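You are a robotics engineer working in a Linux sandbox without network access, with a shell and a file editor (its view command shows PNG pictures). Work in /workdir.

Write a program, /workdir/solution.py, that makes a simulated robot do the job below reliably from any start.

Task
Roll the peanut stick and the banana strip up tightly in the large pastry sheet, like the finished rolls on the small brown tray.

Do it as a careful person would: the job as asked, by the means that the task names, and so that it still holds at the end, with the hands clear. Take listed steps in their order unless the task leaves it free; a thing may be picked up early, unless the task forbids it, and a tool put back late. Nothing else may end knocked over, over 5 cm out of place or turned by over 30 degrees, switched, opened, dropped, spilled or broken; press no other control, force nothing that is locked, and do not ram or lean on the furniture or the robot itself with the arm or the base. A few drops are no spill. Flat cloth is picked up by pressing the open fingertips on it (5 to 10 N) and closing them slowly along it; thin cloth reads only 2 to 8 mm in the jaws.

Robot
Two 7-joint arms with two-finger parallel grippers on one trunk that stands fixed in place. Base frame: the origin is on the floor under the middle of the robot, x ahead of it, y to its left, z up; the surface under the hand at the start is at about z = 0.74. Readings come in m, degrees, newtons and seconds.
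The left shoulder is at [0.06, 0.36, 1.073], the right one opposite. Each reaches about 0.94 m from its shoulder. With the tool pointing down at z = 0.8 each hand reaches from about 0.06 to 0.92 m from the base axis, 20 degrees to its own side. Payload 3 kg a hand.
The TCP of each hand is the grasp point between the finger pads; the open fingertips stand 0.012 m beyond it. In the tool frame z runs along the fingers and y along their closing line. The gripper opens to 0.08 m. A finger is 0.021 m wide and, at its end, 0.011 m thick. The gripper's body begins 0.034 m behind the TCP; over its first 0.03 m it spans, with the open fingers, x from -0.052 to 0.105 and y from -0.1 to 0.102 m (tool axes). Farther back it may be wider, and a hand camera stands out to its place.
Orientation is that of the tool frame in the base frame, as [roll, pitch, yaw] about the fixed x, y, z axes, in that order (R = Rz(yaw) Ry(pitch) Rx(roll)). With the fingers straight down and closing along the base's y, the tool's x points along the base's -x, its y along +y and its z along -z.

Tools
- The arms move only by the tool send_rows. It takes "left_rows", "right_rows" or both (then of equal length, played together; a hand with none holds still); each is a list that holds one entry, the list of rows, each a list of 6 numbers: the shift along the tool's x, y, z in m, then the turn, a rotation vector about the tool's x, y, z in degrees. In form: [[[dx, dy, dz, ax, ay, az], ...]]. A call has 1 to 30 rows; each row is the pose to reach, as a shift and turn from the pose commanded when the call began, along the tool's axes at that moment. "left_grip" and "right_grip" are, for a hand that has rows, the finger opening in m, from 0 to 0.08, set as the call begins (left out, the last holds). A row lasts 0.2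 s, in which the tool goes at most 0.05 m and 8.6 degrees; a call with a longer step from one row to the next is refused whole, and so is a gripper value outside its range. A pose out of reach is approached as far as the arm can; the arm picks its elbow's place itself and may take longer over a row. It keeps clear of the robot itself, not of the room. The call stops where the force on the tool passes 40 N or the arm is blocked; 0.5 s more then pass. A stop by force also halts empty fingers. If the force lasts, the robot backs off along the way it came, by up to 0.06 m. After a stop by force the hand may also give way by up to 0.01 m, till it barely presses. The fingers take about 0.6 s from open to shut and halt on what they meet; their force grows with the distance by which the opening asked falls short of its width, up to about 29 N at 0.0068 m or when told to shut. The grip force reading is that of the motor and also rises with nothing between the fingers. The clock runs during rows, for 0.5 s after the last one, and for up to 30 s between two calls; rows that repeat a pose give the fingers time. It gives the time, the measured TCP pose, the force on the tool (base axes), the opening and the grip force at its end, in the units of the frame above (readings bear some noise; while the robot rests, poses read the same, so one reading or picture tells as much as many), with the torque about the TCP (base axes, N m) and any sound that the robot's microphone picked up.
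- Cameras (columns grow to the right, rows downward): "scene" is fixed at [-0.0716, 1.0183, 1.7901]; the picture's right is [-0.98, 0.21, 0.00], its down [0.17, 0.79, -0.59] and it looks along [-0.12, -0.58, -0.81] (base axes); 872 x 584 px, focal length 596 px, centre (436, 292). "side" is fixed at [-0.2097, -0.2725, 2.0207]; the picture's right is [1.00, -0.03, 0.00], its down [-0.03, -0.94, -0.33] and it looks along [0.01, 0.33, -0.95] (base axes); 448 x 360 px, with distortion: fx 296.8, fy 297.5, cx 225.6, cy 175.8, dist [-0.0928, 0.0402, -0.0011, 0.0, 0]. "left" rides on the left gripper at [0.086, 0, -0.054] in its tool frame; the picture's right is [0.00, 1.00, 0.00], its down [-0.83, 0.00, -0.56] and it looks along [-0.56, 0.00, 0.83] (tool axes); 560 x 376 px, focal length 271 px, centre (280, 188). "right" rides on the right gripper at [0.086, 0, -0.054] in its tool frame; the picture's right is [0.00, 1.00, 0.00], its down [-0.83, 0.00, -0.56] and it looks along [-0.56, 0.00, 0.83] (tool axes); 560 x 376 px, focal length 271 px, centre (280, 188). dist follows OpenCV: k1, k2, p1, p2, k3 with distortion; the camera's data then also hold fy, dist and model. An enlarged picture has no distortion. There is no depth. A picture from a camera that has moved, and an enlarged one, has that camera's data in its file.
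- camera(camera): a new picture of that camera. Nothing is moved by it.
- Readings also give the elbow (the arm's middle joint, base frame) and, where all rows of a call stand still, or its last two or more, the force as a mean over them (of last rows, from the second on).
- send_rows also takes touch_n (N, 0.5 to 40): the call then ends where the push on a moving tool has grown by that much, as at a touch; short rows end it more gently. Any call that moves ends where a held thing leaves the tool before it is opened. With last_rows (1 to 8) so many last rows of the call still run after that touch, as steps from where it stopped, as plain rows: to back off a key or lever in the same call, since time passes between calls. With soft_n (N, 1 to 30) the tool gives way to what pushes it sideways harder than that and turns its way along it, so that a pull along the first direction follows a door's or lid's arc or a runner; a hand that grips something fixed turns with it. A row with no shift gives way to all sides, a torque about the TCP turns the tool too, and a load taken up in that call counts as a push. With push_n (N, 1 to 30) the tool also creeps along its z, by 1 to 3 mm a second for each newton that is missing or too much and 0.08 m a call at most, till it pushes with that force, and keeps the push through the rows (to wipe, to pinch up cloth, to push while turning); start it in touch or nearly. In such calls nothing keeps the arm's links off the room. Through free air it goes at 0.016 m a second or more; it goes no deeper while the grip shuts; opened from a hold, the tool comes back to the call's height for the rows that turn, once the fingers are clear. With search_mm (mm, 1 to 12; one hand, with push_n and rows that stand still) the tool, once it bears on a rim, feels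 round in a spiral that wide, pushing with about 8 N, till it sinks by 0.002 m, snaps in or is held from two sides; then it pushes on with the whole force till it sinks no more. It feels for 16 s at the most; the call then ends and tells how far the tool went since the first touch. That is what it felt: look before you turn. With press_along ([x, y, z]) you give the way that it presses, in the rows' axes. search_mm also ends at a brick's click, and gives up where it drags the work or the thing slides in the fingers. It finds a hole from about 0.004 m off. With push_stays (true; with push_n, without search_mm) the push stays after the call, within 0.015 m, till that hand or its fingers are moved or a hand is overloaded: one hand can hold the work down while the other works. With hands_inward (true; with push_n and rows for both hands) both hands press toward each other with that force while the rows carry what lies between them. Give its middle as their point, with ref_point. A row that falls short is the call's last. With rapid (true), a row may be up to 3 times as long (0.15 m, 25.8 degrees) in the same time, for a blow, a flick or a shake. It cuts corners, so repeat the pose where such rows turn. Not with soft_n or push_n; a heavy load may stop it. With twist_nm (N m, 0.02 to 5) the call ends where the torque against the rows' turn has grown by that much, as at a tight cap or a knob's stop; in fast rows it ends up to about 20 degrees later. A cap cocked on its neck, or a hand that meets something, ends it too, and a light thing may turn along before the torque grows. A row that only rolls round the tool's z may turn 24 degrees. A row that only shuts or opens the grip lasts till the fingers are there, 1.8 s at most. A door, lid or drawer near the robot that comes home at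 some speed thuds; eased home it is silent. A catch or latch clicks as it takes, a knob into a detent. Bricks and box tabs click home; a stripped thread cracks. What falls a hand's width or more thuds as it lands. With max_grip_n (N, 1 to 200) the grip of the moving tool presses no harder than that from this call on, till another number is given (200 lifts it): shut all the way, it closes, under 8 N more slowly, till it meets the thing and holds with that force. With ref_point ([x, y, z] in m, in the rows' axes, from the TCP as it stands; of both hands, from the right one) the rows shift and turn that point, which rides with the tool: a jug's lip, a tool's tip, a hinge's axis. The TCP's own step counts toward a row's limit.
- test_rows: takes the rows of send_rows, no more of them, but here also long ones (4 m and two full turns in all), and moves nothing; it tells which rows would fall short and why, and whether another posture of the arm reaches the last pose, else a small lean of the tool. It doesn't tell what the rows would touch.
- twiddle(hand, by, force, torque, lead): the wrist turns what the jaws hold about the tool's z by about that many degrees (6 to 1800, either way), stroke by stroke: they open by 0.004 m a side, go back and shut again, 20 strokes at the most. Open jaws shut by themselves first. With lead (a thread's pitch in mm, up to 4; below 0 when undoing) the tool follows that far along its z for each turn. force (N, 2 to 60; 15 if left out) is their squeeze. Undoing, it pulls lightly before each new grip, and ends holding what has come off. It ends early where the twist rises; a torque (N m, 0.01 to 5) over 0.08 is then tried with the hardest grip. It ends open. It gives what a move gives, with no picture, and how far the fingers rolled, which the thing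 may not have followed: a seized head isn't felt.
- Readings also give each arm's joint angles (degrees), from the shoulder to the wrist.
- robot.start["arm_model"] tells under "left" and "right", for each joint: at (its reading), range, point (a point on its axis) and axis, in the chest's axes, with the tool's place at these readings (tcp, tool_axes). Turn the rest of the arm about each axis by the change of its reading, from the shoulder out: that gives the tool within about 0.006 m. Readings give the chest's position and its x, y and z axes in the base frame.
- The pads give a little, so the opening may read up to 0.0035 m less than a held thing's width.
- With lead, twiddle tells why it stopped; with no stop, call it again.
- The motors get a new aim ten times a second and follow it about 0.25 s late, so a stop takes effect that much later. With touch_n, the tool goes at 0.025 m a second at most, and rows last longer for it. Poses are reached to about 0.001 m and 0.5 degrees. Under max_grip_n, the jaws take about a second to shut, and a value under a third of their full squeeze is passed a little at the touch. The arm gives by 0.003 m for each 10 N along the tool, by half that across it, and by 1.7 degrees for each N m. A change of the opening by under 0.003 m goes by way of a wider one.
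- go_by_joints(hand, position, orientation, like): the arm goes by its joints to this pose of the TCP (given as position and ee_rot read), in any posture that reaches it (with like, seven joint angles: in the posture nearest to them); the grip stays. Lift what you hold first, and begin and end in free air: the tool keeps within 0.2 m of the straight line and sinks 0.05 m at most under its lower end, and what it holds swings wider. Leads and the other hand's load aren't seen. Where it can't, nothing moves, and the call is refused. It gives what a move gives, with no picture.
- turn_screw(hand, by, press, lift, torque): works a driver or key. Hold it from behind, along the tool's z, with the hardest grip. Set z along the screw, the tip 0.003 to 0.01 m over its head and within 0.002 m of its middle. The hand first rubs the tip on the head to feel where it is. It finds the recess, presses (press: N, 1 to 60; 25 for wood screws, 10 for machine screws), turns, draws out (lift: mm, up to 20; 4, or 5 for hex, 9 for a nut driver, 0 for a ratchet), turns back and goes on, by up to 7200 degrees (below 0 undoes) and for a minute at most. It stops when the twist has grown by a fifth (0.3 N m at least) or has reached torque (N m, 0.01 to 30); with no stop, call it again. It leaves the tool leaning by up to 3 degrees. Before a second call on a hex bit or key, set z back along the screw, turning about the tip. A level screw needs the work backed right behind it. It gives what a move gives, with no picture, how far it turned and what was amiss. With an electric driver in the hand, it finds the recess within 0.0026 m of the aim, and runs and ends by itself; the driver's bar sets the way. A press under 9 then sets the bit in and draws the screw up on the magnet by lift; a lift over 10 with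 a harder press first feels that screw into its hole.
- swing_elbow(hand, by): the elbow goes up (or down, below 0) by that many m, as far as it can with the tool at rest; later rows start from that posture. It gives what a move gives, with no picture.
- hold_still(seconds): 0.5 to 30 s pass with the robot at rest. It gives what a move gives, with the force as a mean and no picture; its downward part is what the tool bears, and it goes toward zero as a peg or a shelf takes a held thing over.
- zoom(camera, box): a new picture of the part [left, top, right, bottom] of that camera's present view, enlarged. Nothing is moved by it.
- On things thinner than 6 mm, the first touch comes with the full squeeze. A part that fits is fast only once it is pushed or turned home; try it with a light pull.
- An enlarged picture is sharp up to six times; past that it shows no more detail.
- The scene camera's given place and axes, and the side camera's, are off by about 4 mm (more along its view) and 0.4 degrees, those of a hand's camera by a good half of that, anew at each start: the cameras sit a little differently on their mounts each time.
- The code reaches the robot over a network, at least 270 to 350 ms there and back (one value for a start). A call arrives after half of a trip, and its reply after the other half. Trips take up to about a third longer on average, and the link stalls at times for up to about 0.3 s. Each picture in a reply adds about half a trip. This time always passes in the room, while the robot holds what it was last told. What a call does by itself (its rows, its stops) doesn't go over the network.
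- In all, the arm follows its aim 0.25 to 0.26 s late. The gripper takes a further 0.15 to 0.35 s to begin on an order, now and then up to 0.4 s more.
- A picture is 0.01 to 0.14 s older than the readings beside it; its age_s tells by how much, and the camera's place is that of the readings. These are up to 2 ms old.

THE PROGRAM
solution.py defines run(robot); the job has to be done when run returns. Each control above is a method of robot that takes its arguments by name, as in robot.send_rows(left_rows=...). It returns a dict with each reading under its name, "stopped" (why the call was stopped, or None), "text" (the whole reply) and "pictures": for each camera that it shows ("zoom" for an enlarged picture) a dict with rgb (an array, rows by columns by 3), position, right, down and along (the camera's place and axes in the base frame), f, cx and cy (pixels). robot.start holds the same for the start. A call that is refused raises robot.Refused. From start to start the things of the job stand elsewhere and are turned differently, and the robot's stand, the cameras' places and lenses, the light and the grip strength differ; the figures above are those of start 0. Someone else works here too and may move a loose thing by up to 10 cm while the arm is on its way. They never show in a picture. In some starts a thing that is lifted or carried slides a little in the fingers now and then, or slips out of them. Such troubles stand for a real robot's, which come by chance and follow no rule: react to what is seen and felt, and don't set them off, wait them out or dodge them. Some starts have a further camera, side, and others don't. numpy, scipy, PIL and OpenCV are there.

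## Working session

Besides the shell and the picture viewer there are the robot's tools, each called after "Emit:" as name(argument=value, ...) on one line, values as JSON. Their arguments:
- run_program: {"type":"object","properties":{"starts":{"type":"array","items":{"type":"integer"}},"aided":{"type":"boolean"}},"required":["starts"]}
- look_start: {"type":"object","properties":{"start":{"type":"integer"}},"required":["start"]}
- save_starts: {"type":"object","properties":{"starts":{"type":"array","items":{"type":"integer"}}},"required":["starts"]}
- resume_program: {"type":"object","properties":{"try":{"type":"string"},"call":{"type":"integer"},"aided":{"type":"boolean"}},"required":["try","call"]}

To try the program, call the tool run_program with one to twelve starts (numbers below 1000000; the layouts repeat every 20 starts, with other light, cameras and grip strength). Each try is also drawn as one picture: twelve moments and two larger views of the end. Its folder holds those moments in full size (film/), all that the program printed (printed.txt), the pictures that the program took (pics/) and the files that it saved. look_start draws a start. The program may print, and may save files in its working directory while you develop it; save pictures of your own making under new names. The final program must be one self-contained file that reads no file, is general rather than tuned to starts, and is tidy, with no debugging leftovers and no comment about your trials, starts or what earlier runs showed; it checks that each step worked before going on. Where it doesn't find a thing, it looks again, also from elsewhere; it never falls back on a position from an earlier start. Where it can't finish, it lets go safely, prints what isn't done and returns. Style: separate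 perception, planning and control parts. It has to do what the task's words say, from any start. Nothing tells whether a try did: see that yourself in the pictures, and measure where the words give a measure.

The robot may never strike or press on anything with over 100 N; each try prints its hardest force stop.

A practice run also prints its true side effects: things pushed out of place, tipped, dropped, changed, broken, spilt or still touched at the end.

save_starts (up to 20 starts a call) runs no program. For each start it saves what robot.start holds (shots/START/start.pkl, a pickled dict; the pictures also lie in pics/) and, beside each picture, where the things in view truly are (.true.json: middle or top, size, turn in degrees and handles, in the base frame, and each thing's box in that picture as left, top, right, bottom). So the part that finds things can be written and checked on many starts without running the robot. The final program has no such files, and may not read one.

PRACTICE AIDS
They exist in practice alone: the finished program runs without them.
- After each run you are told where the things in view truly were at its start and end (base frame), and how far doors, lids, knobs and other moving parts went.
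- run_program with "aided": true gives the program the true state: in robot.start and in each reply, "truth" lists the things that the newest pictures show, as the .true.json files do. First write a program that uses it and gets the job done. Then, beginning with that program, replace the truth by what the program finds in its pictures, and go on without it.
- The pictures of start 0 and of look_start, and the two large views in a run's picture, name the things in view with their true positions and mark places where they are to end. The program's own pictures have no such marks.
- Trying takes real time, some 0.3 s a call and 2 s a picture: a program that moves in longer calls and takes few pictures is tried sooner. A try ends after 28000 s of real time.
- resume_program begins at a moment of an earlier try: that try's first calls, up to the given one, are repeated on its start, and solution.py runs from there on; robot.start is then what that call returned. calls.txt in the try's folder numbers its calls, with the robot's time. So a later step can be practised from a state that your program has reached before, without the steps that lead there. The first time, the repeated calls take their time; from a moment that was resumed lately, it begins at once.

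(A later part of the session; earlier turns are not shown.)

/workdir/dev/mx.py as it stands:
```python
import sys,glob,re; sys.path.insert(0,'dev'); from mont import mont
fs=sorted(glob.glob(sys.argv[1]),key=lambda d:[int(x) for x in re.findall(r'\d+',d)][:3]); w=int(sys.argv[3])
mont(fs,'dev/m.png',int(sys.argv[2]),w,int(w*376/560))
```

Emit:
run_program(starts=[774,775,776,777,794,795,798,799], aided=true)

```text
start 774: the program ran to its end; ended at 359 s after 181 calls; force stops 0; side effects: none; picture: runs/045_start774/film.png
truly, at the start (base frame, m): large pastry sheet middle [0.479, -0.05, 0.756]; peanut stick middle [0.505, 0.243, 0.752], turned -73.0 degrees; banana strip middle [0.558, 0.259, 0.752], turned -73.0 degrees; blue pastry board middle [0.5, -0.045, 0.748], turned -93.0 degrees; filling dish middle [0.532, 0.251, 0.745], turned -73.0 degrees; finished pastry roll middle [0.769, 0.033, 0.754], turned -80.0 degrees; small brown tray middle [0.8, 0.036, 0.751], turned -83.0 degrees; finished pastry roll middle [0.827, 0.04, 0.754], turned -87.0 degrees
truly, at the end (base frame, m): large pastry sheet middle [0.531, -0.053, 0.767]; peanut stick middle [0.521, -0.054, 0.765], turned -93.0 degrees; banana strip middle [0.537, -0.053, 0.765], turned -93.0 degrees; filling dish middle [0.532, 0.251, 0.745], turned -73.0 degrees; blue pastry board middle [0.5, -0.045, 0.748], turned -93.0 degrees; finished pastry roll middle [0.769, 0.033, 0.754], turned -80.0 degrees; small brown tray middle [0.8, 0.036, 0.751], turned -83.0 degrees; finished pastry roll middle [0.827, 0.04, 0.754], turned -87.0 degrees

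start 775: the program ran to its end; ended at 323 s after 174 calls; force stops 0; side effects: none; picture: runs/045_start775/film.png
truly, at the start (base frame, m): large pastry sheet middle [0.479, -0.05, 0.756]; peanut stick middle [0.417, 0.29, 0.748], turned 62.0 degrees; banana strip middle [0.563, 0.21, 0.752], turned -90.0 degrees; blue pastry board middle [0.483, -0.054, 0.748], turned -88.0 degrees; filling dish middle [0.535, 0.21, 0.745], turned -90.0 degrees; finished pastry roll middle [0.767, 0.005, 0.754], turned -75.0 degrees; small brown tray middle [0.797, 0.012, 0.751], turned -78.0 degrees; finished pastry roll middle [0.824, 0.017, 0.754], turned -82.0 degrees
truly, at the end (base frame, m): large pastry sheet middle [0.519, -0.051, 0.766]; peanut stick middle [0.507, -0.054, 0.765], turned 92.0 degrees; banana strip middle [0.523, -0.05, 0.765], turned -88.0 degrees; filling dish middle [0.535, 0.21, 0.745], turned -90.0 degrees; blue pastry board middle [0.483, -0.054, 0.748], turned -88.0 degrees; finished pastry roll middle [0.767, 0.005, 0.754], turned -75.0 degrees; small brown tray middle [0.797, 0.012, 0.751], turned -78.0 degrees; finished pastry roll middle [0.824, 0.017, 0.754], turned -82.0 degrees

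start 776: the program ran to its end; ended at 351 s after 181 calls; force stops 0; side effects: none; picture: runs/045_start776/film.png
truly, at the start (base frame, m): large pastry sheet middle [0.479, -0.1, 0.756]; peanut stick middle [0.558, 0.154, 0.752], turned 61.0 degrees; banana strip middle [0.671, 0.187, 0.748], turned 102.0 degrees; blue pastry board middle [0.496, -0.098, 0.748], turned -98.0 degrees; filling dish middle [0.535, 0.16, 0.745], turned -90.0 degrees; finished pastry roll middle [0.756, -0.02, 0.754], turned -95.0 degrees; small brown tray middle [0.786, -0.024, 0.751], turned -98.0 degrees; finished pastry roll middle [0.813, -0.028, 0.754], turned -102.0 degrees
truly, at the end (base frame, m): large pastry sheet middle [0.53, -0.104, 0.767]; peanut stick middle [0.519, -0.104, 0.765], turned 83.0 degrees; banana strip middle [0.535, -0.105, 0.765], turned 83.0 degrees; filling dish middle [0.535, 0.16, 0.745], turned -90.0 degrees; blue pastry board middle [0.496, -0.098, 0.748], turned -98.0 degrees; finished pastry roll middle [0.756, -0.02, 0.754], turned -95.0 degrees; small brown tray middle [0.786, -0.024, 0.751], turned -98.0 degrees; finished pastry roll middle [0.813, -0.028, 0.754], turned -102.0 degrees

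start 777: the program ran to its end; ended at 342 s after 181 calls; force stops 0; side effects: none; picture: runs/045_start777/film.png
truly, at the start (base frame, m): large pastry sheet middle [0.429, -0.1, 0.756]; peanut stick middle [0.45, 0.173, 0.752], turned -104.0 degrees; banana strip middle [0.528, 0.141, 0.752], turned -104.0 degrees; blue pastry board middle [0.447, -0.106, 0.748], turned -89.0 degrees; filling dish middle [0.477, 0.167, 0.745], turned -104.0 degrees; finished pastry roll middle [0.705, 0.003, 0.754], turned -85.0 degrees; small brown tray middle [0.735, 0.004, 0.751], turned -88.0 degrees; finished pastry roll middle [0.763, 0.005, 0.754], turned -92.0 degrees
truly, at the end (base frame, m): large pastry sheet middle [0.477, -0.098, 0.767]; peanut stick middle [0.466, -0.098, 0.765], turned -90.0 degrees; banana strip middle [0.482, -0.097, 0.765], turned -90.0 degrees; filling dish middle [0.477, 0.167, 0.745], turned -104.0 degrees; blue pastry board middle [0.447, -0.106, 0.748], turned -89.0 degrees; finished pastry roll middle [0.705, 0.003, 0.754], turned -85.0 degrees; small brown tray middle [0.735, 0.004, 0.751], turned -88.0 degrees; finished pastry roll middle [0.763, 0.005, 0.754], turned -92.0 degrees

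start 794: the program ran to its end; ended at 329 s after 181 calls; force stops 0; side effects: none; picture: runs/045_start794/film.png
truly, at the start (base frame, m): large pastry sheet middle [0.479, -0.05, 0.756]; peanut stick middle [0.505, 0.243, 0.752], turned -73.0 degrees; banana strip middle [0.558, 0.259, 0.752], turned -73.0 degrees; filling dish middle [0.532, 0.251, 0.745], turned -73.0 degrees; blue pastry board middle [0.5, -0.045, 0.748], turned -93.0 degrees; finished pastry roll middle [0.769, 0.032, 0.754], turned -80.0 degrees; small brown tray middle [0.8, 0.036, 0.751], turned -83.0 degrees; finished pastry roll middle [0.827, 0.04, 0.754], turned -87.0 degrees
truly, at the end (base frame, m): large pastry sheet middle [0.531, -0.05, 0.768]; peanut stick middle [0.521, -0.048, 0.765], turned -94.0 degrees; banana strip middle [0.537, -0.049, 0.765], turned -94.0 degrees; filling dish middle [0.532, 0.251, 0.745], turned -73.0 degrees; blue pastry board middle [0.5, -0.045, 0.748], turned -93.0 degrees; finished pastry roll middle [0.769, 0.032, 0.754], turned -80.0 degrees; small brown tray middle [0.8, 0.036, 0.751], turned -83.0 degrees; finished pastry roll middle [0.827, 0.04, 0.754], turned -87.0 degrees

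start 795: the program ran to its end; ended at 351 s after 174 calls; force stops 0; side effects: none; picture: runs/045_start795/film.png
truly, at the start (base frame, m): large pastry sheet middle [0.479, -0.05, 0.756]; peanut stick middle [0.417, 0.29, 0.748], turned 62.0 degrees; banana strip middle [0.563, 0.21, 0.752], turned -90.0 degrees; blue pastry board middle [0.483, -0.054, 0.748], turned -88.0 degrees; finished pastry roll middle [0.767, 0.005, 0.754], turned -75.0 degrees; filling dish middle [0.535, 0.21, 0.745], turned -90.0 degrees; small brown tray middle [0.797, 0.012, 0.751], turned -78.0 degrees; finished pastry roll middle [0.824, 0.017, 0.754], turned -82.0 degrees
truly, at the end (base frame, m): large pastry sheet middle [0.514, -0.051, 0.767]; peanut stick middle [0.505, -0.053, 0.765], turned 90.0 degrees; banana strip middle [0.521, -0.052, 0.765], turned -90.0 degrees; filling dish middle [0.535, 0.21, 0.745], turned -90.0 degrees; blue pastry board middle [0.483, -0.054, 0.748], turned -88.0 degrees; finished pastry roll middle [0.767, 0.005, 0.754], turned -75.0 degrees; small brown tray middle [0.797, 0.012, 0.751], turned -78.0 degrees; finished pastry roll middle [0.824, 0.017, 0.754], turned -82.0 degrees

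start 798: the program ran to its end; ended at 371 s after 192 calls; force stops 0; side effects: none; picture: runs/045_start798/film.png
truly, at the start (base frame, m): large pastry sheet middle [0.479, -0.1, 0.756]; peanut stick middle [0.517, 0.149, 0.752], turned 88.0 degrees; banana strip middle [0.563, 0.16, 0.752], turned -90.0 degrees; filling dish middle [0.535, 0.16, 0.745], turned -90.0 degrees; blue pastry board middle [0.511, -0.104, 0.748], turned -80.0 degrees; finished pastry roll middle [0.764, -0.055, 0.754], turned -90.0 degrees; small brown tray middle [0.794, -0.056, 0.751], turned -93.0 degrees; finished pastry roll middle [0.822, -0.057, 0.754], turned -97.0 degrees
truly, at the end (base frame, m): large pastry sheet middle [0.527, -0.096, 0.768]; peanut stick middle [0.521, -0.097, 0.765], turned 97.0 degrees; banana strip middle [0.536, -0.095, 0.765], turned -83.0 degrees; filling dish middle [0.535, 0.16, 0.745], turned -90.0 degrees; blue pastry board middle [0.511, -0.104, 0.748], turned -80.0 degrees; finished pastry roll middle [0.764, -0.055, 0.754], turned -90.0 degrees; small brown tray middle [0.794, -0.056, 0.751], turned -93.0 degrees; finished pastry roll middle [0.822, -0.057, 0.754], turned -97.0 degrees

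start 799: the program ran to its end; ended at 314 s after 174 calls; force stops 0; side effects: none; picture: runs/045_start799/film.png
truly, at the start (base frame, m): large pastry sheet middle [0.479, -0.05, 0.756]; peanut stick middle [0.407, 0.268, 0.748], turned -74.0 degrees; banana strip middle [0.563, 0.21, 0.752], turned -90.0 degrees; finished pastry roll middle [0.761, -0.04, 0.754], turned -59.0 degrees; small brown tray middle [0.788, -0.026, 0.751], turned -62.0 degrees; finished pastry roll middle [0.812, -0.014, 0.754], turned -66.0 degrees; blue pastry board middle [0.473, -0.04, 0.748], turned -90.0 degrees; filling dish middle [0.535, 0.21, 0.745], turned -90.0 degrees
truly, at the end (base frame, m): large pastry sheet middle [0.502, -0.053, 0.768]; peanut stick middle [0.494, -0.053, 0.765], turned -88.0 degrees; banana strip middle [0.51, -0.052, 0.765], turned -88.0 degrees; filling dish middle [0.535, 0.21, 0.745], turned -90.0 degrees; blue pastry board middle [0.473, -0.04, 0.748], turned -90.0 degrees; finished pastry roll middle [0.761, -0.04, 0.754], turned -59.0 degrees; small brown tray middle [0.788, -0.026, 0.751], turned -62.0 degrees; finished pastry roll middle [0.812, -0.014, 0.754], turned -66.0 degrees
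```

```bash
cd /workdir; for d in runs/045_*; do echo == $d; grep -E "END|GIVE|FAILED.*(40 N|blocked|None|left the)|False|pinch" $d/log.txt | cut -c1-130 ; grep -E "squeeze" $d/log.txt | sed 's/.*-> \([0-9.]*\).*/\1/' | tr '\n' ' '; echo; grep survey $d/log.txt | sed 's/.* p\[ *\([-0-9]*\).* b\[ *\([-0-9]*\).*/\1,\2/' | tail -9 | tr '\n' ' '; echo; done; python3 dev/mx.py 'runs/045_*/x*.png' 4 400
```

```text
== runs/045_start774
[235] pinch_edge Edge(v -4.0 u [-49.0, -47.5]) -> True w 0.0016 0.002 gap 0.297
[354] END widths [38.  39.  38.5 38.  38.5 39.  38.5 38.8 39.3 39.3 39.5] bare 0.002471125622590387
30.8 34.1 36.4 36.4 36.3 36.3 36.2 
28,46 28,47 31,47 21,39 21,39 21,39 22,38 22,38 22,38 
== runs/045_start775
[214] pinch_edge Edge(v 3.0 u [-49.0, -50.0]) -> True w 0.0018 0.0018 gap 0.307
[318] END widths [37.5 39.5 42.5 43.  43.  41.5 41.3 44.3 45.  43.  43.3] bare 0.003488311916589743
31.1 34.5 36.0 36.1 36.0 36.0 36.3 
29,46 29,46 32,48 22,41 22,41 22,41 23,39 23,39 23,39 
== runs/045_start776
[229] pinch_edge Edge(v 1.0 u [-49.0, -50.0]) -> True w 0.0018 0.002 gap 0.296
[346] END widths [43.  41.  41.5 40.5 41.3 41.  40.  38.5 38.  38.5 38.8] bare 0.0014828381439050064
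31.1 34.4 36.2 36.0 36.2 36.2 36.3 
28,46 28,45 30,47 21,39 21,39 21,39 23,39 23,39 23,39 
== runs/045_start777
[229] pinch_edge Edge(v 4.5 u [-49.0, -50.0]) -> True w 0.0015 0.0015 gap 0.315
[336] END widths [41.5 41.5 41.  40.5 41.8 40.  39.5 39.5 38.5 38.  37.5] bare 0.004617229104042061
30.9 34.9 36.0 36.3 35.8 36.0 36.3 
27,45 27,45 29,45 20,38 20,38 20,38 19,35 19,35 19,35 
== runs/045_start794
[224] pinch_edge Edge(v -3.0 u [-48.0, -49.5]) -> True w 0.0015 0.0017 gap 0.297
[324] END widths [39.5 39.  38.5 38.3 39.5 37.5 39.  38.  37.5 38.  38. ] bare 0.010460560520490027
31.0 34.2 36.0 35.9 36.2 35.6 36.0 
27,44 28,45 30,46 19,35 20,36 19,35 21,37 20,36 21,37 
== runs/045_start795
[225] pinch_edge Edge(v 3.5 u [-46.5, -49.0]) -> True w 0.0014 0.0016 gap 0.304
[346] END widths [35.8 38.  38.5 39.5 39.8 39.  39.3 38.5 38.  37.5 37. ] bare 0.019500557581583693
30.9 34.4 36.0 36.4 36.2 35.7 35.9 
28,46 28,46 31,47 20,37 20,37 20,37 21,37 21,37 21,37 
== runs/045_start798
[243] pinch_edge Edge(v 2.0 u [-39.0, -41.0]) -> False w 0.0395 0.04 gap 0.277
[256] pinch_edge Edge(v 3.0 u [-36.0, -42.5]) -> True w 0.0019 0.0021 gap 0.282
[366] END widths [31.5 35.  37.  37.  38.  37.5 36.5 36.5 37.  36.3 35.5] bare 0.05449812809626271
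30.9 34.4 36.1 36.2 36.1 36.0 36.0 
26,45 30,46 21,37 11,27 11,27 11,27 11,26 11,26 11,26 
== runs/045_start799
[208] pinch_edge Edge(v -12.0 u [-51.2, -48.5]) -> True w 0.0018 0.0019 gap 0.308
[309] END widths [39.5 39.  39.5 39.5 40.3 40.3 40.  39.  39.  36.5 34. ] bare 0.013025595744450908
31.2 36.8 35.9 36.0 36.3 36.4 36.1 
27,45 27,45 31,47 21,37 21,37 21,37 20,36 20,36 21,37 
```

View /workdir/dev/m.png

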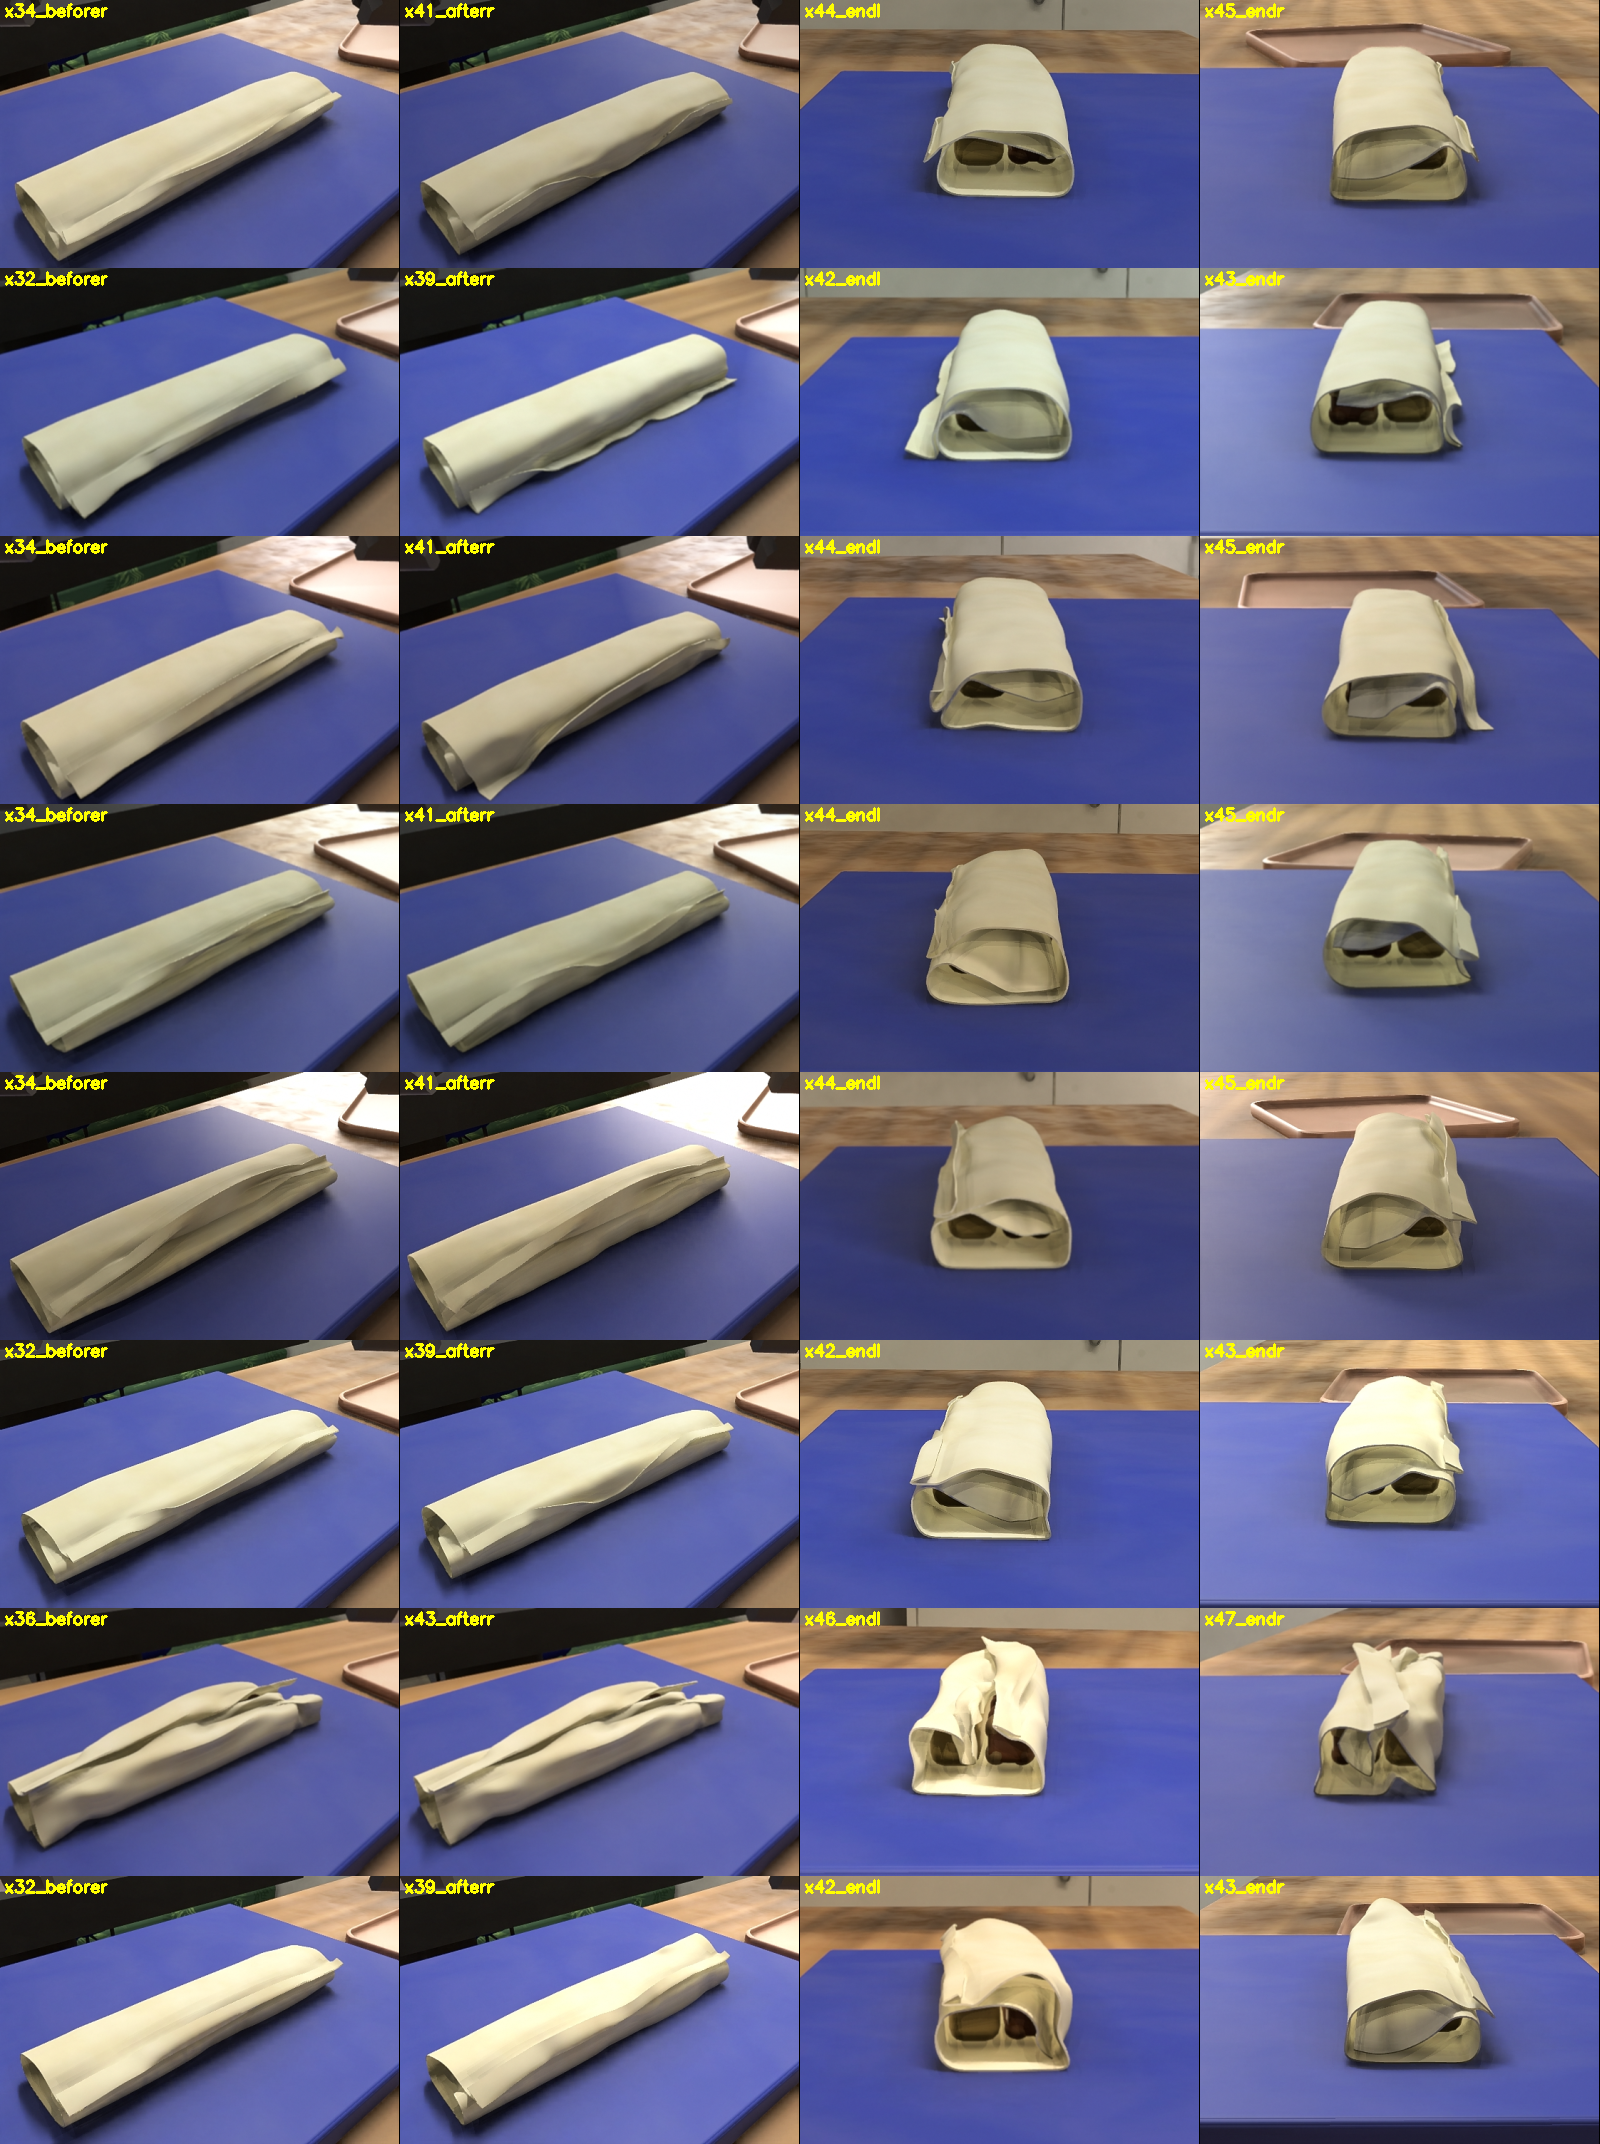

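```bash
cd /workdir; wc dev/main.py; cat dev/main.py | sed -n 1,420p
```

```text
  875  4895 42176 dev/main.py
"""Roll the peanut stick and the banana strip up tightly in the large pastry sheet.

The hands slide the limp sheet till its far edge stands out over the rim of the board, lay the fillings side by side
on it, scoop that edge up and wind the far flap round them. Then they pinch up the near edge, wind the near flap
taut round the bundle and smooth the seam down.

Work on the board is planned in the board's frame: u away from the robot, v to its left, z up from the board's top.
Lengths are in metres, angles in degrees.
"""
from dataclasses import dataclass

import cv2
import numpy as np
from scipy import ndimage
from scipy.optimize import least_squares
from scipy.spatial.transform import Rotation

HANDS = {'left': 1, 'right': -1}
FAR, NEAR = 1, -1
FILLINGS = PEANUT, BANANA = 'peanut stick', 'banana strip'

TABLE = 0.74
BOARD_HALF = np.array([0.11, 0.14])
BOARD_THICKNESS = 0.016
STICK_LENGTH, STICK_WIDTH = 0.12, 0.016

SHOULDERS = {'left': np.array([0.06, 0.36]), 'right': np.array([0.06, -0.36])}
FINGERTIP = 0.012               # from the TCP to the ends of the fingers
FINGER = 0.011                  # a fingertip's thickness
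OPEN = 0.08


class GiveUp(Exception):
    """A step could not be done."""


# ---------------------------------------------------------------------------------------------------- geometry

def turn(axis, degrees):
    return Rotation.from_euler(axis, degrees, degrees=True).as_matrix()


def pointing_down(yaw):
    return turn('z', yaw) @ np.diag([-1.0, 1.0, -1.0])


def line_angle(degrees):
    """The angle of a line without a direction, between -90 and 90."""
    return (degrees + 90) % 180 - 90


class Board:
    """The board's frame."""

    def __init__(self, x, y, yaw):
        self.origin = np.array([x, y, TABLE + BOARD_THICKNESS])
        self.yaw, self.axes = yaw, turn('z', yaw)

    def to_base(self, points):
        return self.origin + np.asarray(points, float) @ self.axes.T

    def from_base(self, points):
        return (np.asarray(points, float) - self.origin) @ self.axes

    def tip(self, hand, u, v, z, tilt=0.0, yaw=0.0):
        """The pose with the fingertips at (u, v, z), closing along u, and with the hand's camera outboard."""
        axes = self.axes @ turn('z', yaw) @ turn('y', tilt) @ pointing_down(-90 * HANDS[hand])
        return self.to_base([u, v, z]) - FINGERTIP * axes[:, 2], axes


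# -------------------------------------------------------------------------------------------------- perception

# Colours as (log red/green, log green/blue), less those of the table's wood in the same camera.
PALETTE = {'wood': (0.0, 0.0), PEANUT: (0.24, 0.18), BANANA: (-0.11, 0.18), 'dish': (-0.05, -0.22),
           'tray': (0.35, -0.06), 'sheet': (-0.23, -0.23), 'board': (-0.41, -1.0)}
BEVEL = 0.0008                  # the board's rounded rim shows this much inside its true one


class View:
    """A hand camera's picture with its geometry. mount is the error of the camera's seat: shift and turn."""

    def __init__(self, picture, mount=np.zeros(6), wood=None):
        self.picture, self.wood = picture, wood
        axes = np.array([picture['right'], picture['down'], picture['along']], float).T
        self.position = np.array(picture['position'], float) + axes @ mount[:3]
        self.axes = axes @ Rotation.from_rotvec(mount[3:]).as_matrix()
        self.focal, self.centre = picture['f'], np.array([picture['cx'], picture['cy']]) - 0.5

    def pixels(self, points):
        local = (np.asarray(points) - self.position) @ self.axes
        return self.centre + self.focal * local[..., :2] / np.maximum(local[..., 2:], 1e-3)

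    def on_plane(self, pixels, z):
        rays = (np.asarray(pixels) - self.centre) / self.focal @ self.axes[:, :2].T + self.axes[:, 2]
        return self.position + rays * (z - self.position[2]) / np.minimum(rays[..., 2:], -1e-3)

    def colours(self, points):
        """The colours at a grid of points; NaN outside the picture."""
        at = self.pixels(points).astype(np.float32)
        return cv2.remap(self.picture['rgb'].astype(np.float32), at[..., 0], at[..., 1], cv2.INTER_LINEAR,
                         borderValue=(np.nan,) * 3)

    def tints(self, points):
        return chroma(self.colours(points)) - self.wood


def chroma(rgb):
    logs = np.log(rgb + 4.0)
    return logs[..., :2] - logs[..., 1:]


def blueness(rgb):
    return (rgb[..., 2] - rgb[..., 0]) / (rgb[..., 2] + rgb[..., 0] + 10.0)


def wood_chroma(pictures):
    samples = np.concatenate([chroma(picture['rgb'][::4, ::4]).reshape(-1, 2) for picture in pictures])
    brown = samples[(samples[:, 0] > 0.1) & (samples[:, 0] < 0.5) & (samples[:, 1] > 0.22)]
    if len(brown) < 500:
        raise GiveUp('the table is not in view')
    return np.median(brown, axis=0)


def shares(tints):
    """How far each tint belongs to each thing of the palette, from 0 to 1."""
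    distance = np.nan_to_num((tints[..., None, :] - np.array(list(PALETTE.values()))) ** 2 @ [1.0, 0.6], nan=9.0)
    weight = np.exp(-np.minimum(distance / 0.006, 60))
    weight /= weight.sum(-1, keepdims=True) + np.exp(-10)
    return dict(zip(PALETTE, np.moveaxis(weight.astype(np.float32), -1, 0)))


def rough_board(view):
    """The board, as the blue patch of its size with something pale on it; None if there is none."""
    rgb = view.picture['rgb'].astype(np.float32)
    blue = ndimage.binary_opening(blueness(rgb) > 0.2, iterations=2)
    patches, _ = ndimage.label(ndimage.binary_dilation(blue, iterations=4))
    for patch in np.argsort(-np.bincount(patches[blue]))[:3]:
        pixels = np.argwhere(blue & (patches == patch))[:, ::-1]
        if len(pixels) < 500:
            break
        points = view.on_plane(pixels, TABLE + BOARD_THICKNESS)[:, :2]
        (x, y), size, angle = cv2.minAreaRect(points.astype(np.float32))
        if np.abs(np.sort(size) - 2 * BOARD_HALF).max() > 0.035:
            continue
        board = Board(x, y, line_angle(angle if size[0] < size[1] else angle + 90))
        u, v = np.meshgrid(*np.linspace(-BOARD_HALF, BOARD_HALF, 20).T)
        if np.mean(blueness(view.colours(board.to_base(np.dstack([u, v, 0 * u])))) < 0) > 0.05:
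            return board
    return None


def rim_points(view, board, reach):
    """Rows of (column, row, axis, sign): where blue meets wood, within reach of the rims that face from the camera."""
    found = []
    eye = board.from_base(view.position)
    across = np.arange(-reach, reach, 0.0002)
    for axis, sign in ((0, 1), (0, -1), (1, 1), (1, -1)):
        if sign * eye[axis] > BOARD_HALF[axis] - 0.003:
            continue
        along = np.arange(0.012 - BOARD_HALF[1 - axis], BOARD_HALF[1 - axis] - 0.012, 0.005)
        grid = np.zeros((len(along), len(across), 3))
        grid[..., axis] = sign * (BOARD_HALF[axis] + across)
        grid[..., 1 - axis] = along[:, None]
        points = board.to_base(grid)
        for line, rgb in zip(points, view.colours(points)):
            if np.isnan(rgb).any() or blueness(rgb[:8].mean(0)) < 0.15 or blueness(rgb[-8:].mean(0)) > -0.1:
                continue
            level = rgb[:, 2] - rgb[:, 0]
            share = (level - level[-8:].mean()) / (level[:8].mean() - level[-8:].mean())
            rim = np.argmax(share < 0.5)
            if rim > 8 and np.mean(share[:rim] > 0.7) > 0.6 and np.mean(share[rim:] < 0.3) > 0.6:
                found.append([*view.pixels(line[rim - 1:rim + 1].mean(0)), axis, sign])
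    return np.array(found).reshape(-1, 4)


def rim_errors(view, board, points):
    local = board.from_base(view.on_plane(points[:, :2], board.origin[2]))
    axis, sign = points[:, 2].astype(int), points[:, 3]
    return sign * local[np.arange(len(local)), axis] - BOARD_HALF[axis] + BEVEL


def fit_board(shots, board, mounts, free_mounts=False):
    """Fit the board to its rims in shots [(hand, picture)], and the cameras' mounts too if they are free.

    Returns the board and the mounts; the board is None if the pictures don't show it near where it was.
    """
    play = np.array([0.002, 0.002, 0.003, 0.004, 0.004, 0.004])

    def unpack(x):
        fitted = dict(zip(HANDS, x[3:].reshape(2, 6) * play)) if free_mounts else mounts
        return Board(x[0] / 1000, x[1] / 1000, x[2]), fitted

    def residuals(x, rims):
        trial, seats = unpack(x)
        errors = [rim_errors(View(picture, seats[hand]), trial, rim) for (hand, picture), rim in zip(shots, rims)]
        return np.r_[np.concatenate(errors) * 1000, x[3:] * 0.7]

    x = np.r_[board.origin[:2] * 1000, board.yaw, np.zeros(12 if free_mounts else 0)]
    for reach in (0.022, 0.008, 0.005):
        rims = [rim_points(View(picture, mounts[hand]), board, reach) for hand, picture in shots]
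        axes = np.concatenate(rims)[:, 2]
        if min(np.sum(axes == 0), np.sum(axes == 1)) < 10:
            return None, mounts
        fit = least_squares(residuals, x, args=(rims,), loss='soft_l1', f_scale=0.5)
        x = fit.x
        board, mounts = unpack(x)
    return (board if np.median(np.abs(fit.fun)) < 0.8 else None), mounts


@dataclass
class Stick:
    middle: np.ndarray          # x, y, z in the base frame
    yaw: float


def find_stick(view, board, name, around, radius):
    """The best bar of this filling's colour and size within radius of a point; None if there is none."""
    cell = radius / 130
    x, y = np.meshgrid(*[c + np.arange(-radius, radius, cell) for c in around[:2]])
    points = np.dstack([x, y, np.full_like(x, TABLE + 0.002 + STICK_WIDTH / 2)])
    on_board = (np.abs(board.from_base(points)[..., :2]) < BOARD_HALF).all(-1)
    points[on_board, 2] = board.origin[2] + 0.001 + STICK_WIDTH / 2
    share = shares(view.tints(points))
    evidence = share[name] - 0.5 * ndimage.uniform_filter(share['tray'], int(0.03 / cell))

    span = np.arange(-int(0.08 / cell), int(0.08 / cell) + 1) * cell
    dx, dy = np.meshgrid(span, span)
    score, peak, yaw = 0.4, None, None
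    for angle in np.radians(np.arange(0, 180, 6)):
        along, across = np.abs(dx * np.cos(angle) + dy * np.sin(angle)), np.abs(dy * np.cos(angle) - dx * np.sin(angle))
        core = (along < STICK_LENGTH / 2 - 0.002) & (across < 0.006)
        rim = (along < STICK_LENGTH / 2 + 0.018) & (across < 0.02) & ((along > STICK_LENGTH / 2 + 0.008) | (across > 0.014))
        match = (cv2.filter2D(evidence, -1, core / core.sum(), borderType=cv2.BORDER_CONSTANT)
                 - cv2.filter2D(share[name], -1, rim / rim.sum(), borderType=cv2.BORDER_CONSTANT))
        if match.max() > score:
            score, peak, yaw = match.max(), np.unravel_index(match.argmax(), match.shape), angle
    if peak is None:
        return None

    middle = points[peak].copy()
    pixels = view.pixels(points[share[name] > 0.5])
    sides, tops = view.on_plane(pixels, middle[2]), view.on_plane(pixels, middle[2] + 0.4 * STICK_WIDTH)
    for _ in range(3):
        axes = turn('z', np.degrees(yaw))
        along, across, _ = ((sides - middle) @ axes).T
        own = (np.abs(along) < STICK_LENGTH / 2 + 0.015) & (np.abs(across) < 0.012)
        slope, offset = np.polyfit(along[own], across[own], 1)
        middle += axes @ [np.percentile((tops[own] - middle) @ axes[:, 0], [1, 99]).mean(), offset, 0]
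        yaw += np.arctan(slope)
    return Stick(middle, np.degrees(yaw))


def find_on_board(views, board, name):
    """A filling that lies on the board, as the mean of the views that show it; None if none does."""
    sticks = [find_stick(view, board, name, board.origin, 0.15) for view in views.values()]
    sticks = [stick for stick in sticks if stick is not None and stick.middle[2] > board.origin[2]]
    if not sticks:
        return None
    yaw = sticks[0].yaw + np.mean([line_angle(stick.yaw - sticks[0].yaw) for stick in sticks])
    return Stick(np.mean([stick.middle for stick in sticks], axis=0), yaw)


class Pastry:
    """The outline of the pastry from above at height z, each half from the camera on its own side."""

    def __init__(self, views, board, z=0.0005):
        self.u, self.v = np.arange(-0.15, 0.15, 0.0005), np.arange(-0.135, 0.135, 0.001)
        u, v = np.meshgrid(self.u, self.v)
        points = board.to_base(np.dstack([u, v, np.full_like(u, z)]))
        tints = np.where((v > 0)[..., None], views['left'].tints(points), views['right'].tints(points))
        share = shares(tints)
        beneath = np.where((v > 0)[..., None], *[
            board.from_base(views[hand].on_plane(views[hand].pixels(points), board.origin[2])) for hand in HANDS])
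        over_board = (np.abs(beneath[..., :2]) < BOARD_HALF - 0.003).all(-1)
        covered = np.where(over_board, tints[..., 1] > -0.52, share['sheet'] > 0.5)
        covered = ndimage.binary_opening(ndimage.binary_closing(covered, np.ones((1, 5))), np.ones((4, 8)))
        patches, count = ndimage.label(covered)
        if not count:
            raise GiveUp('the pastry sheet is not on the board')
        self.mask = patches == np.bincount(patches[covered & over_board], minlength=1).argmax()
        self.filling = {name: share[name] * self.mask for name in FILLINGS}
        self.middle = float(v[self.mask].mean())

    def reach(self, side, v, spread=0.008):
        """How far along u the pastry reaches to this side, about v."""
        rows = self.mask[np.abs(self.v - v) < spread]
        ends = [side * np.max(side * self.u[row]) for row in rows if row.any()]
        if not ends:
            raise GiveUp('the edge of the pastry sheet is not to be seen')
        return float(np.median(ends))

    def width(self, v):
        return self.reach(FAR, v) - self.reach(NEAR, v)

    def sides(self, u, spread=0.008):
        """The v of the pastry's right and left edges, about u."""
        columns = self.mask.T[np.abs(self.u - u) < spread]
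        ends = [self.v[column][[0, -1]] for column in columns if column.any()]
        if not ends:
            raise GiveUp('the sides of the pastry sheet are not to be seen')
        return np.median(ends, axis=0)

    def edge(self, side):
        """The far or near edge: the v of its middle, and its u where each hand works."""
        v = float(self.sides(self.reach(side, self.middle) - side * 0.025).mean())
        return Edge(v, {hand: self.reach(side, v + sign * HAND_SPAN) for hand, sign in HANDS.items()})

    def bare(self):
        """The share of its top that is to be seen, of the filling that shows more."""
        area = max(self.filling[name].sum() for name in FILLINGS) * (self.u[1] - self.u[0]) * (self.v[1] - self.v[0])
        return float(area / (STICK_LENGTH * STICK_WIDTH))


@dataclass
class Edge:
    v: float
    u: dict

    @property
    def middle(self):
        return float(np.mean(list(self.u.values())))

    @property
    def overhangs(self):
        return np.abs(list(self.u.values())) - BOARD_HALF[0]


class Eyes:
    """The two hand cameras, with what has been learnt of their mounts and colours."""

    def __init__(self, robot):
        self.robot = robot
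        self.mounts = {hand: np.zeros(6) for hand in HANDS}
        self.wood = {hand: None for hand in HANDS}

    def look(self, hand):
        return View(self.robot.camera(camera=hand)['pictures'][hand], self.mounts[hand], self.wood[hand])

    def calibrate(self, shots, board):
        """Learn mounts and colours from shots of the board from several sides. Returns the board, or None."""
        board, mounts = fit_board(shots, board, self.mounts, free_mounts=True)
        if board is not None:
            self.mounts = mounts
            self.wood = {hand: wood_chroma([picture for who, picture in shots if who == hand]) for hand in HANDS}
        return board


# ---------------------------------------------------------------------------------------------------- planning

HAND_SPAN = 0.068               # from the middle of the sheet to each hand that takes its edge
SLIDE_SPAN = 0.06               # and to each hand that slides it
PRESS_INSET = 0.02              # from the edge to the fingertips that slide the sheet
SLIDE_OPENING = 0.012
STROKE = 0.046                  # the longest slide that is made without looking
OVERHANG = 0.010                # of the edge that is to be taken, and the least and most that will do
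OVERHANG_RANGE = (0.0065, 0.0135)
INNER_FLAP = 0.064              # from the far edge to the fillings
PINCH_OPENING = 0.035
PINCH_INSET = 0.025             # from the edge to the inner pad of the jaws that pinch it
LAY_GAP = 0.017                 # from the middle of the pair to each filling, as they are laid down
SEAM_STROKES = (0.0, -0.036, 0.036, -0.072, 0.072)      # along the roll, from its middle
ROLL_WIDTH = 0.048              # the most that counts as tight


def rest_pose(hand, aside=0.33):
    return np.array([0.5, HANDS[hand] * aside, 1.03]), pointing_down(-90 * HANDS[hand])


def camera_pose(target, distance, heading, pitch):
    """The pose from which the hand's camera looks at target, along heading and pitch below the horizon."""
    axes = turn('z', heading) @ turn('y', pitch - 56) @ pointing_down(0)
    sight = turn('z', heading) @ turn('y', pitch) @ [1, 0, 0]
    return np.asarray(target) - distance * sight - axes @ [0.086, 0, -0.054], axes


def both_hands(board, v, waypoints, span=HAND_SPAN):
    """Both hands' poses for waypoints (u, z, tilt), either side of v."""
    return {hand: [board.tip(hand, u, v + sign * span, z, tilt) for u, z, tilt in waypoints]
            for hand, sign in HANDS.items()}


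def slide_stroke(board, edge):
    """Each hand's poses for one stroke that slides the far edge square toward the rim, under the leading fingers."""
    lead = SLIDE_OPENING / 2 + FINGER
    tilt = np.degrees(np.arctan(0.0012 / lead))
    skew = np.arctan2(edge.u['right'] - edge.u['left'], 2 * HAND_SPAN)
    way = BOARD_HALF[0] + OVERHANG - edge.middle
    part = 1 / np.ceil((abs(way) + abs(np.tan(skew)) * SLIDE_SPAN) / STROKE)

    poses = {}
    for hand, sign in HANDS.items():
        ahead = -sign * np.tan(skew) * SLIDE_SPAN
        start = edge.middle + ahead - PRESS_INSET - lead
        shift = part * (way - ahead)
        slip = np.clip(shift, -0.001, 0.001)
        stations = ((-slip, 0.04, 0), (-slip, 0.004, 0), (-slip, 0.002, 0), (slip, -0.0014, 0),
                    (shift + slip, -0.0014, part), (shift + slip, 0.003, part))
        poses[hand] = [board.tip(hand, start + u, edge.v + sign * SLIDE_SPAN * np.cos(skew * (1 - done)), z + 0.0012,
                                 tilt, np.degrees(skew) * (1 - done)) for u, z, done in stations]
    return poses


class Scoop:
    """The way of the outer fingers up under the overhanging far edge, and of the inner ones toward them."""

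    TILT, DEPTH, LIFT, SLOPE = np.radians(15.0), 0.009, 0.003, 0.5
    OPENING = (DEPTH + 0.0025) / np.sin(TILT)

    def __init__(self, board, edge):
        self.board, self.v = board, edge.v
        self.touch = edge.overhangs - self.DEPTH * np.tan(self.TILT)

    def poses(self, stations, opening):
        """Both hands' poses for stations (out, z) of the outer fingertips, out being counted from the rim."""
        poses = {hand: [] for hand in HANDS}
        for outs, z in stations:
            for (hand, sign), out in zip(HANDS.items(), np.broadcast_to(outs, 2)):
                u = BOARD_HALF[0] + out - np.cos(self.TILT) * opening / 2
                poses[hand].append(self.board.tip(hand, u, self.v + sign * HAND_SPAN, z + np.sin(self.TILT) * opening / 2,
                                                  np.degrees(self.TILT)))
```

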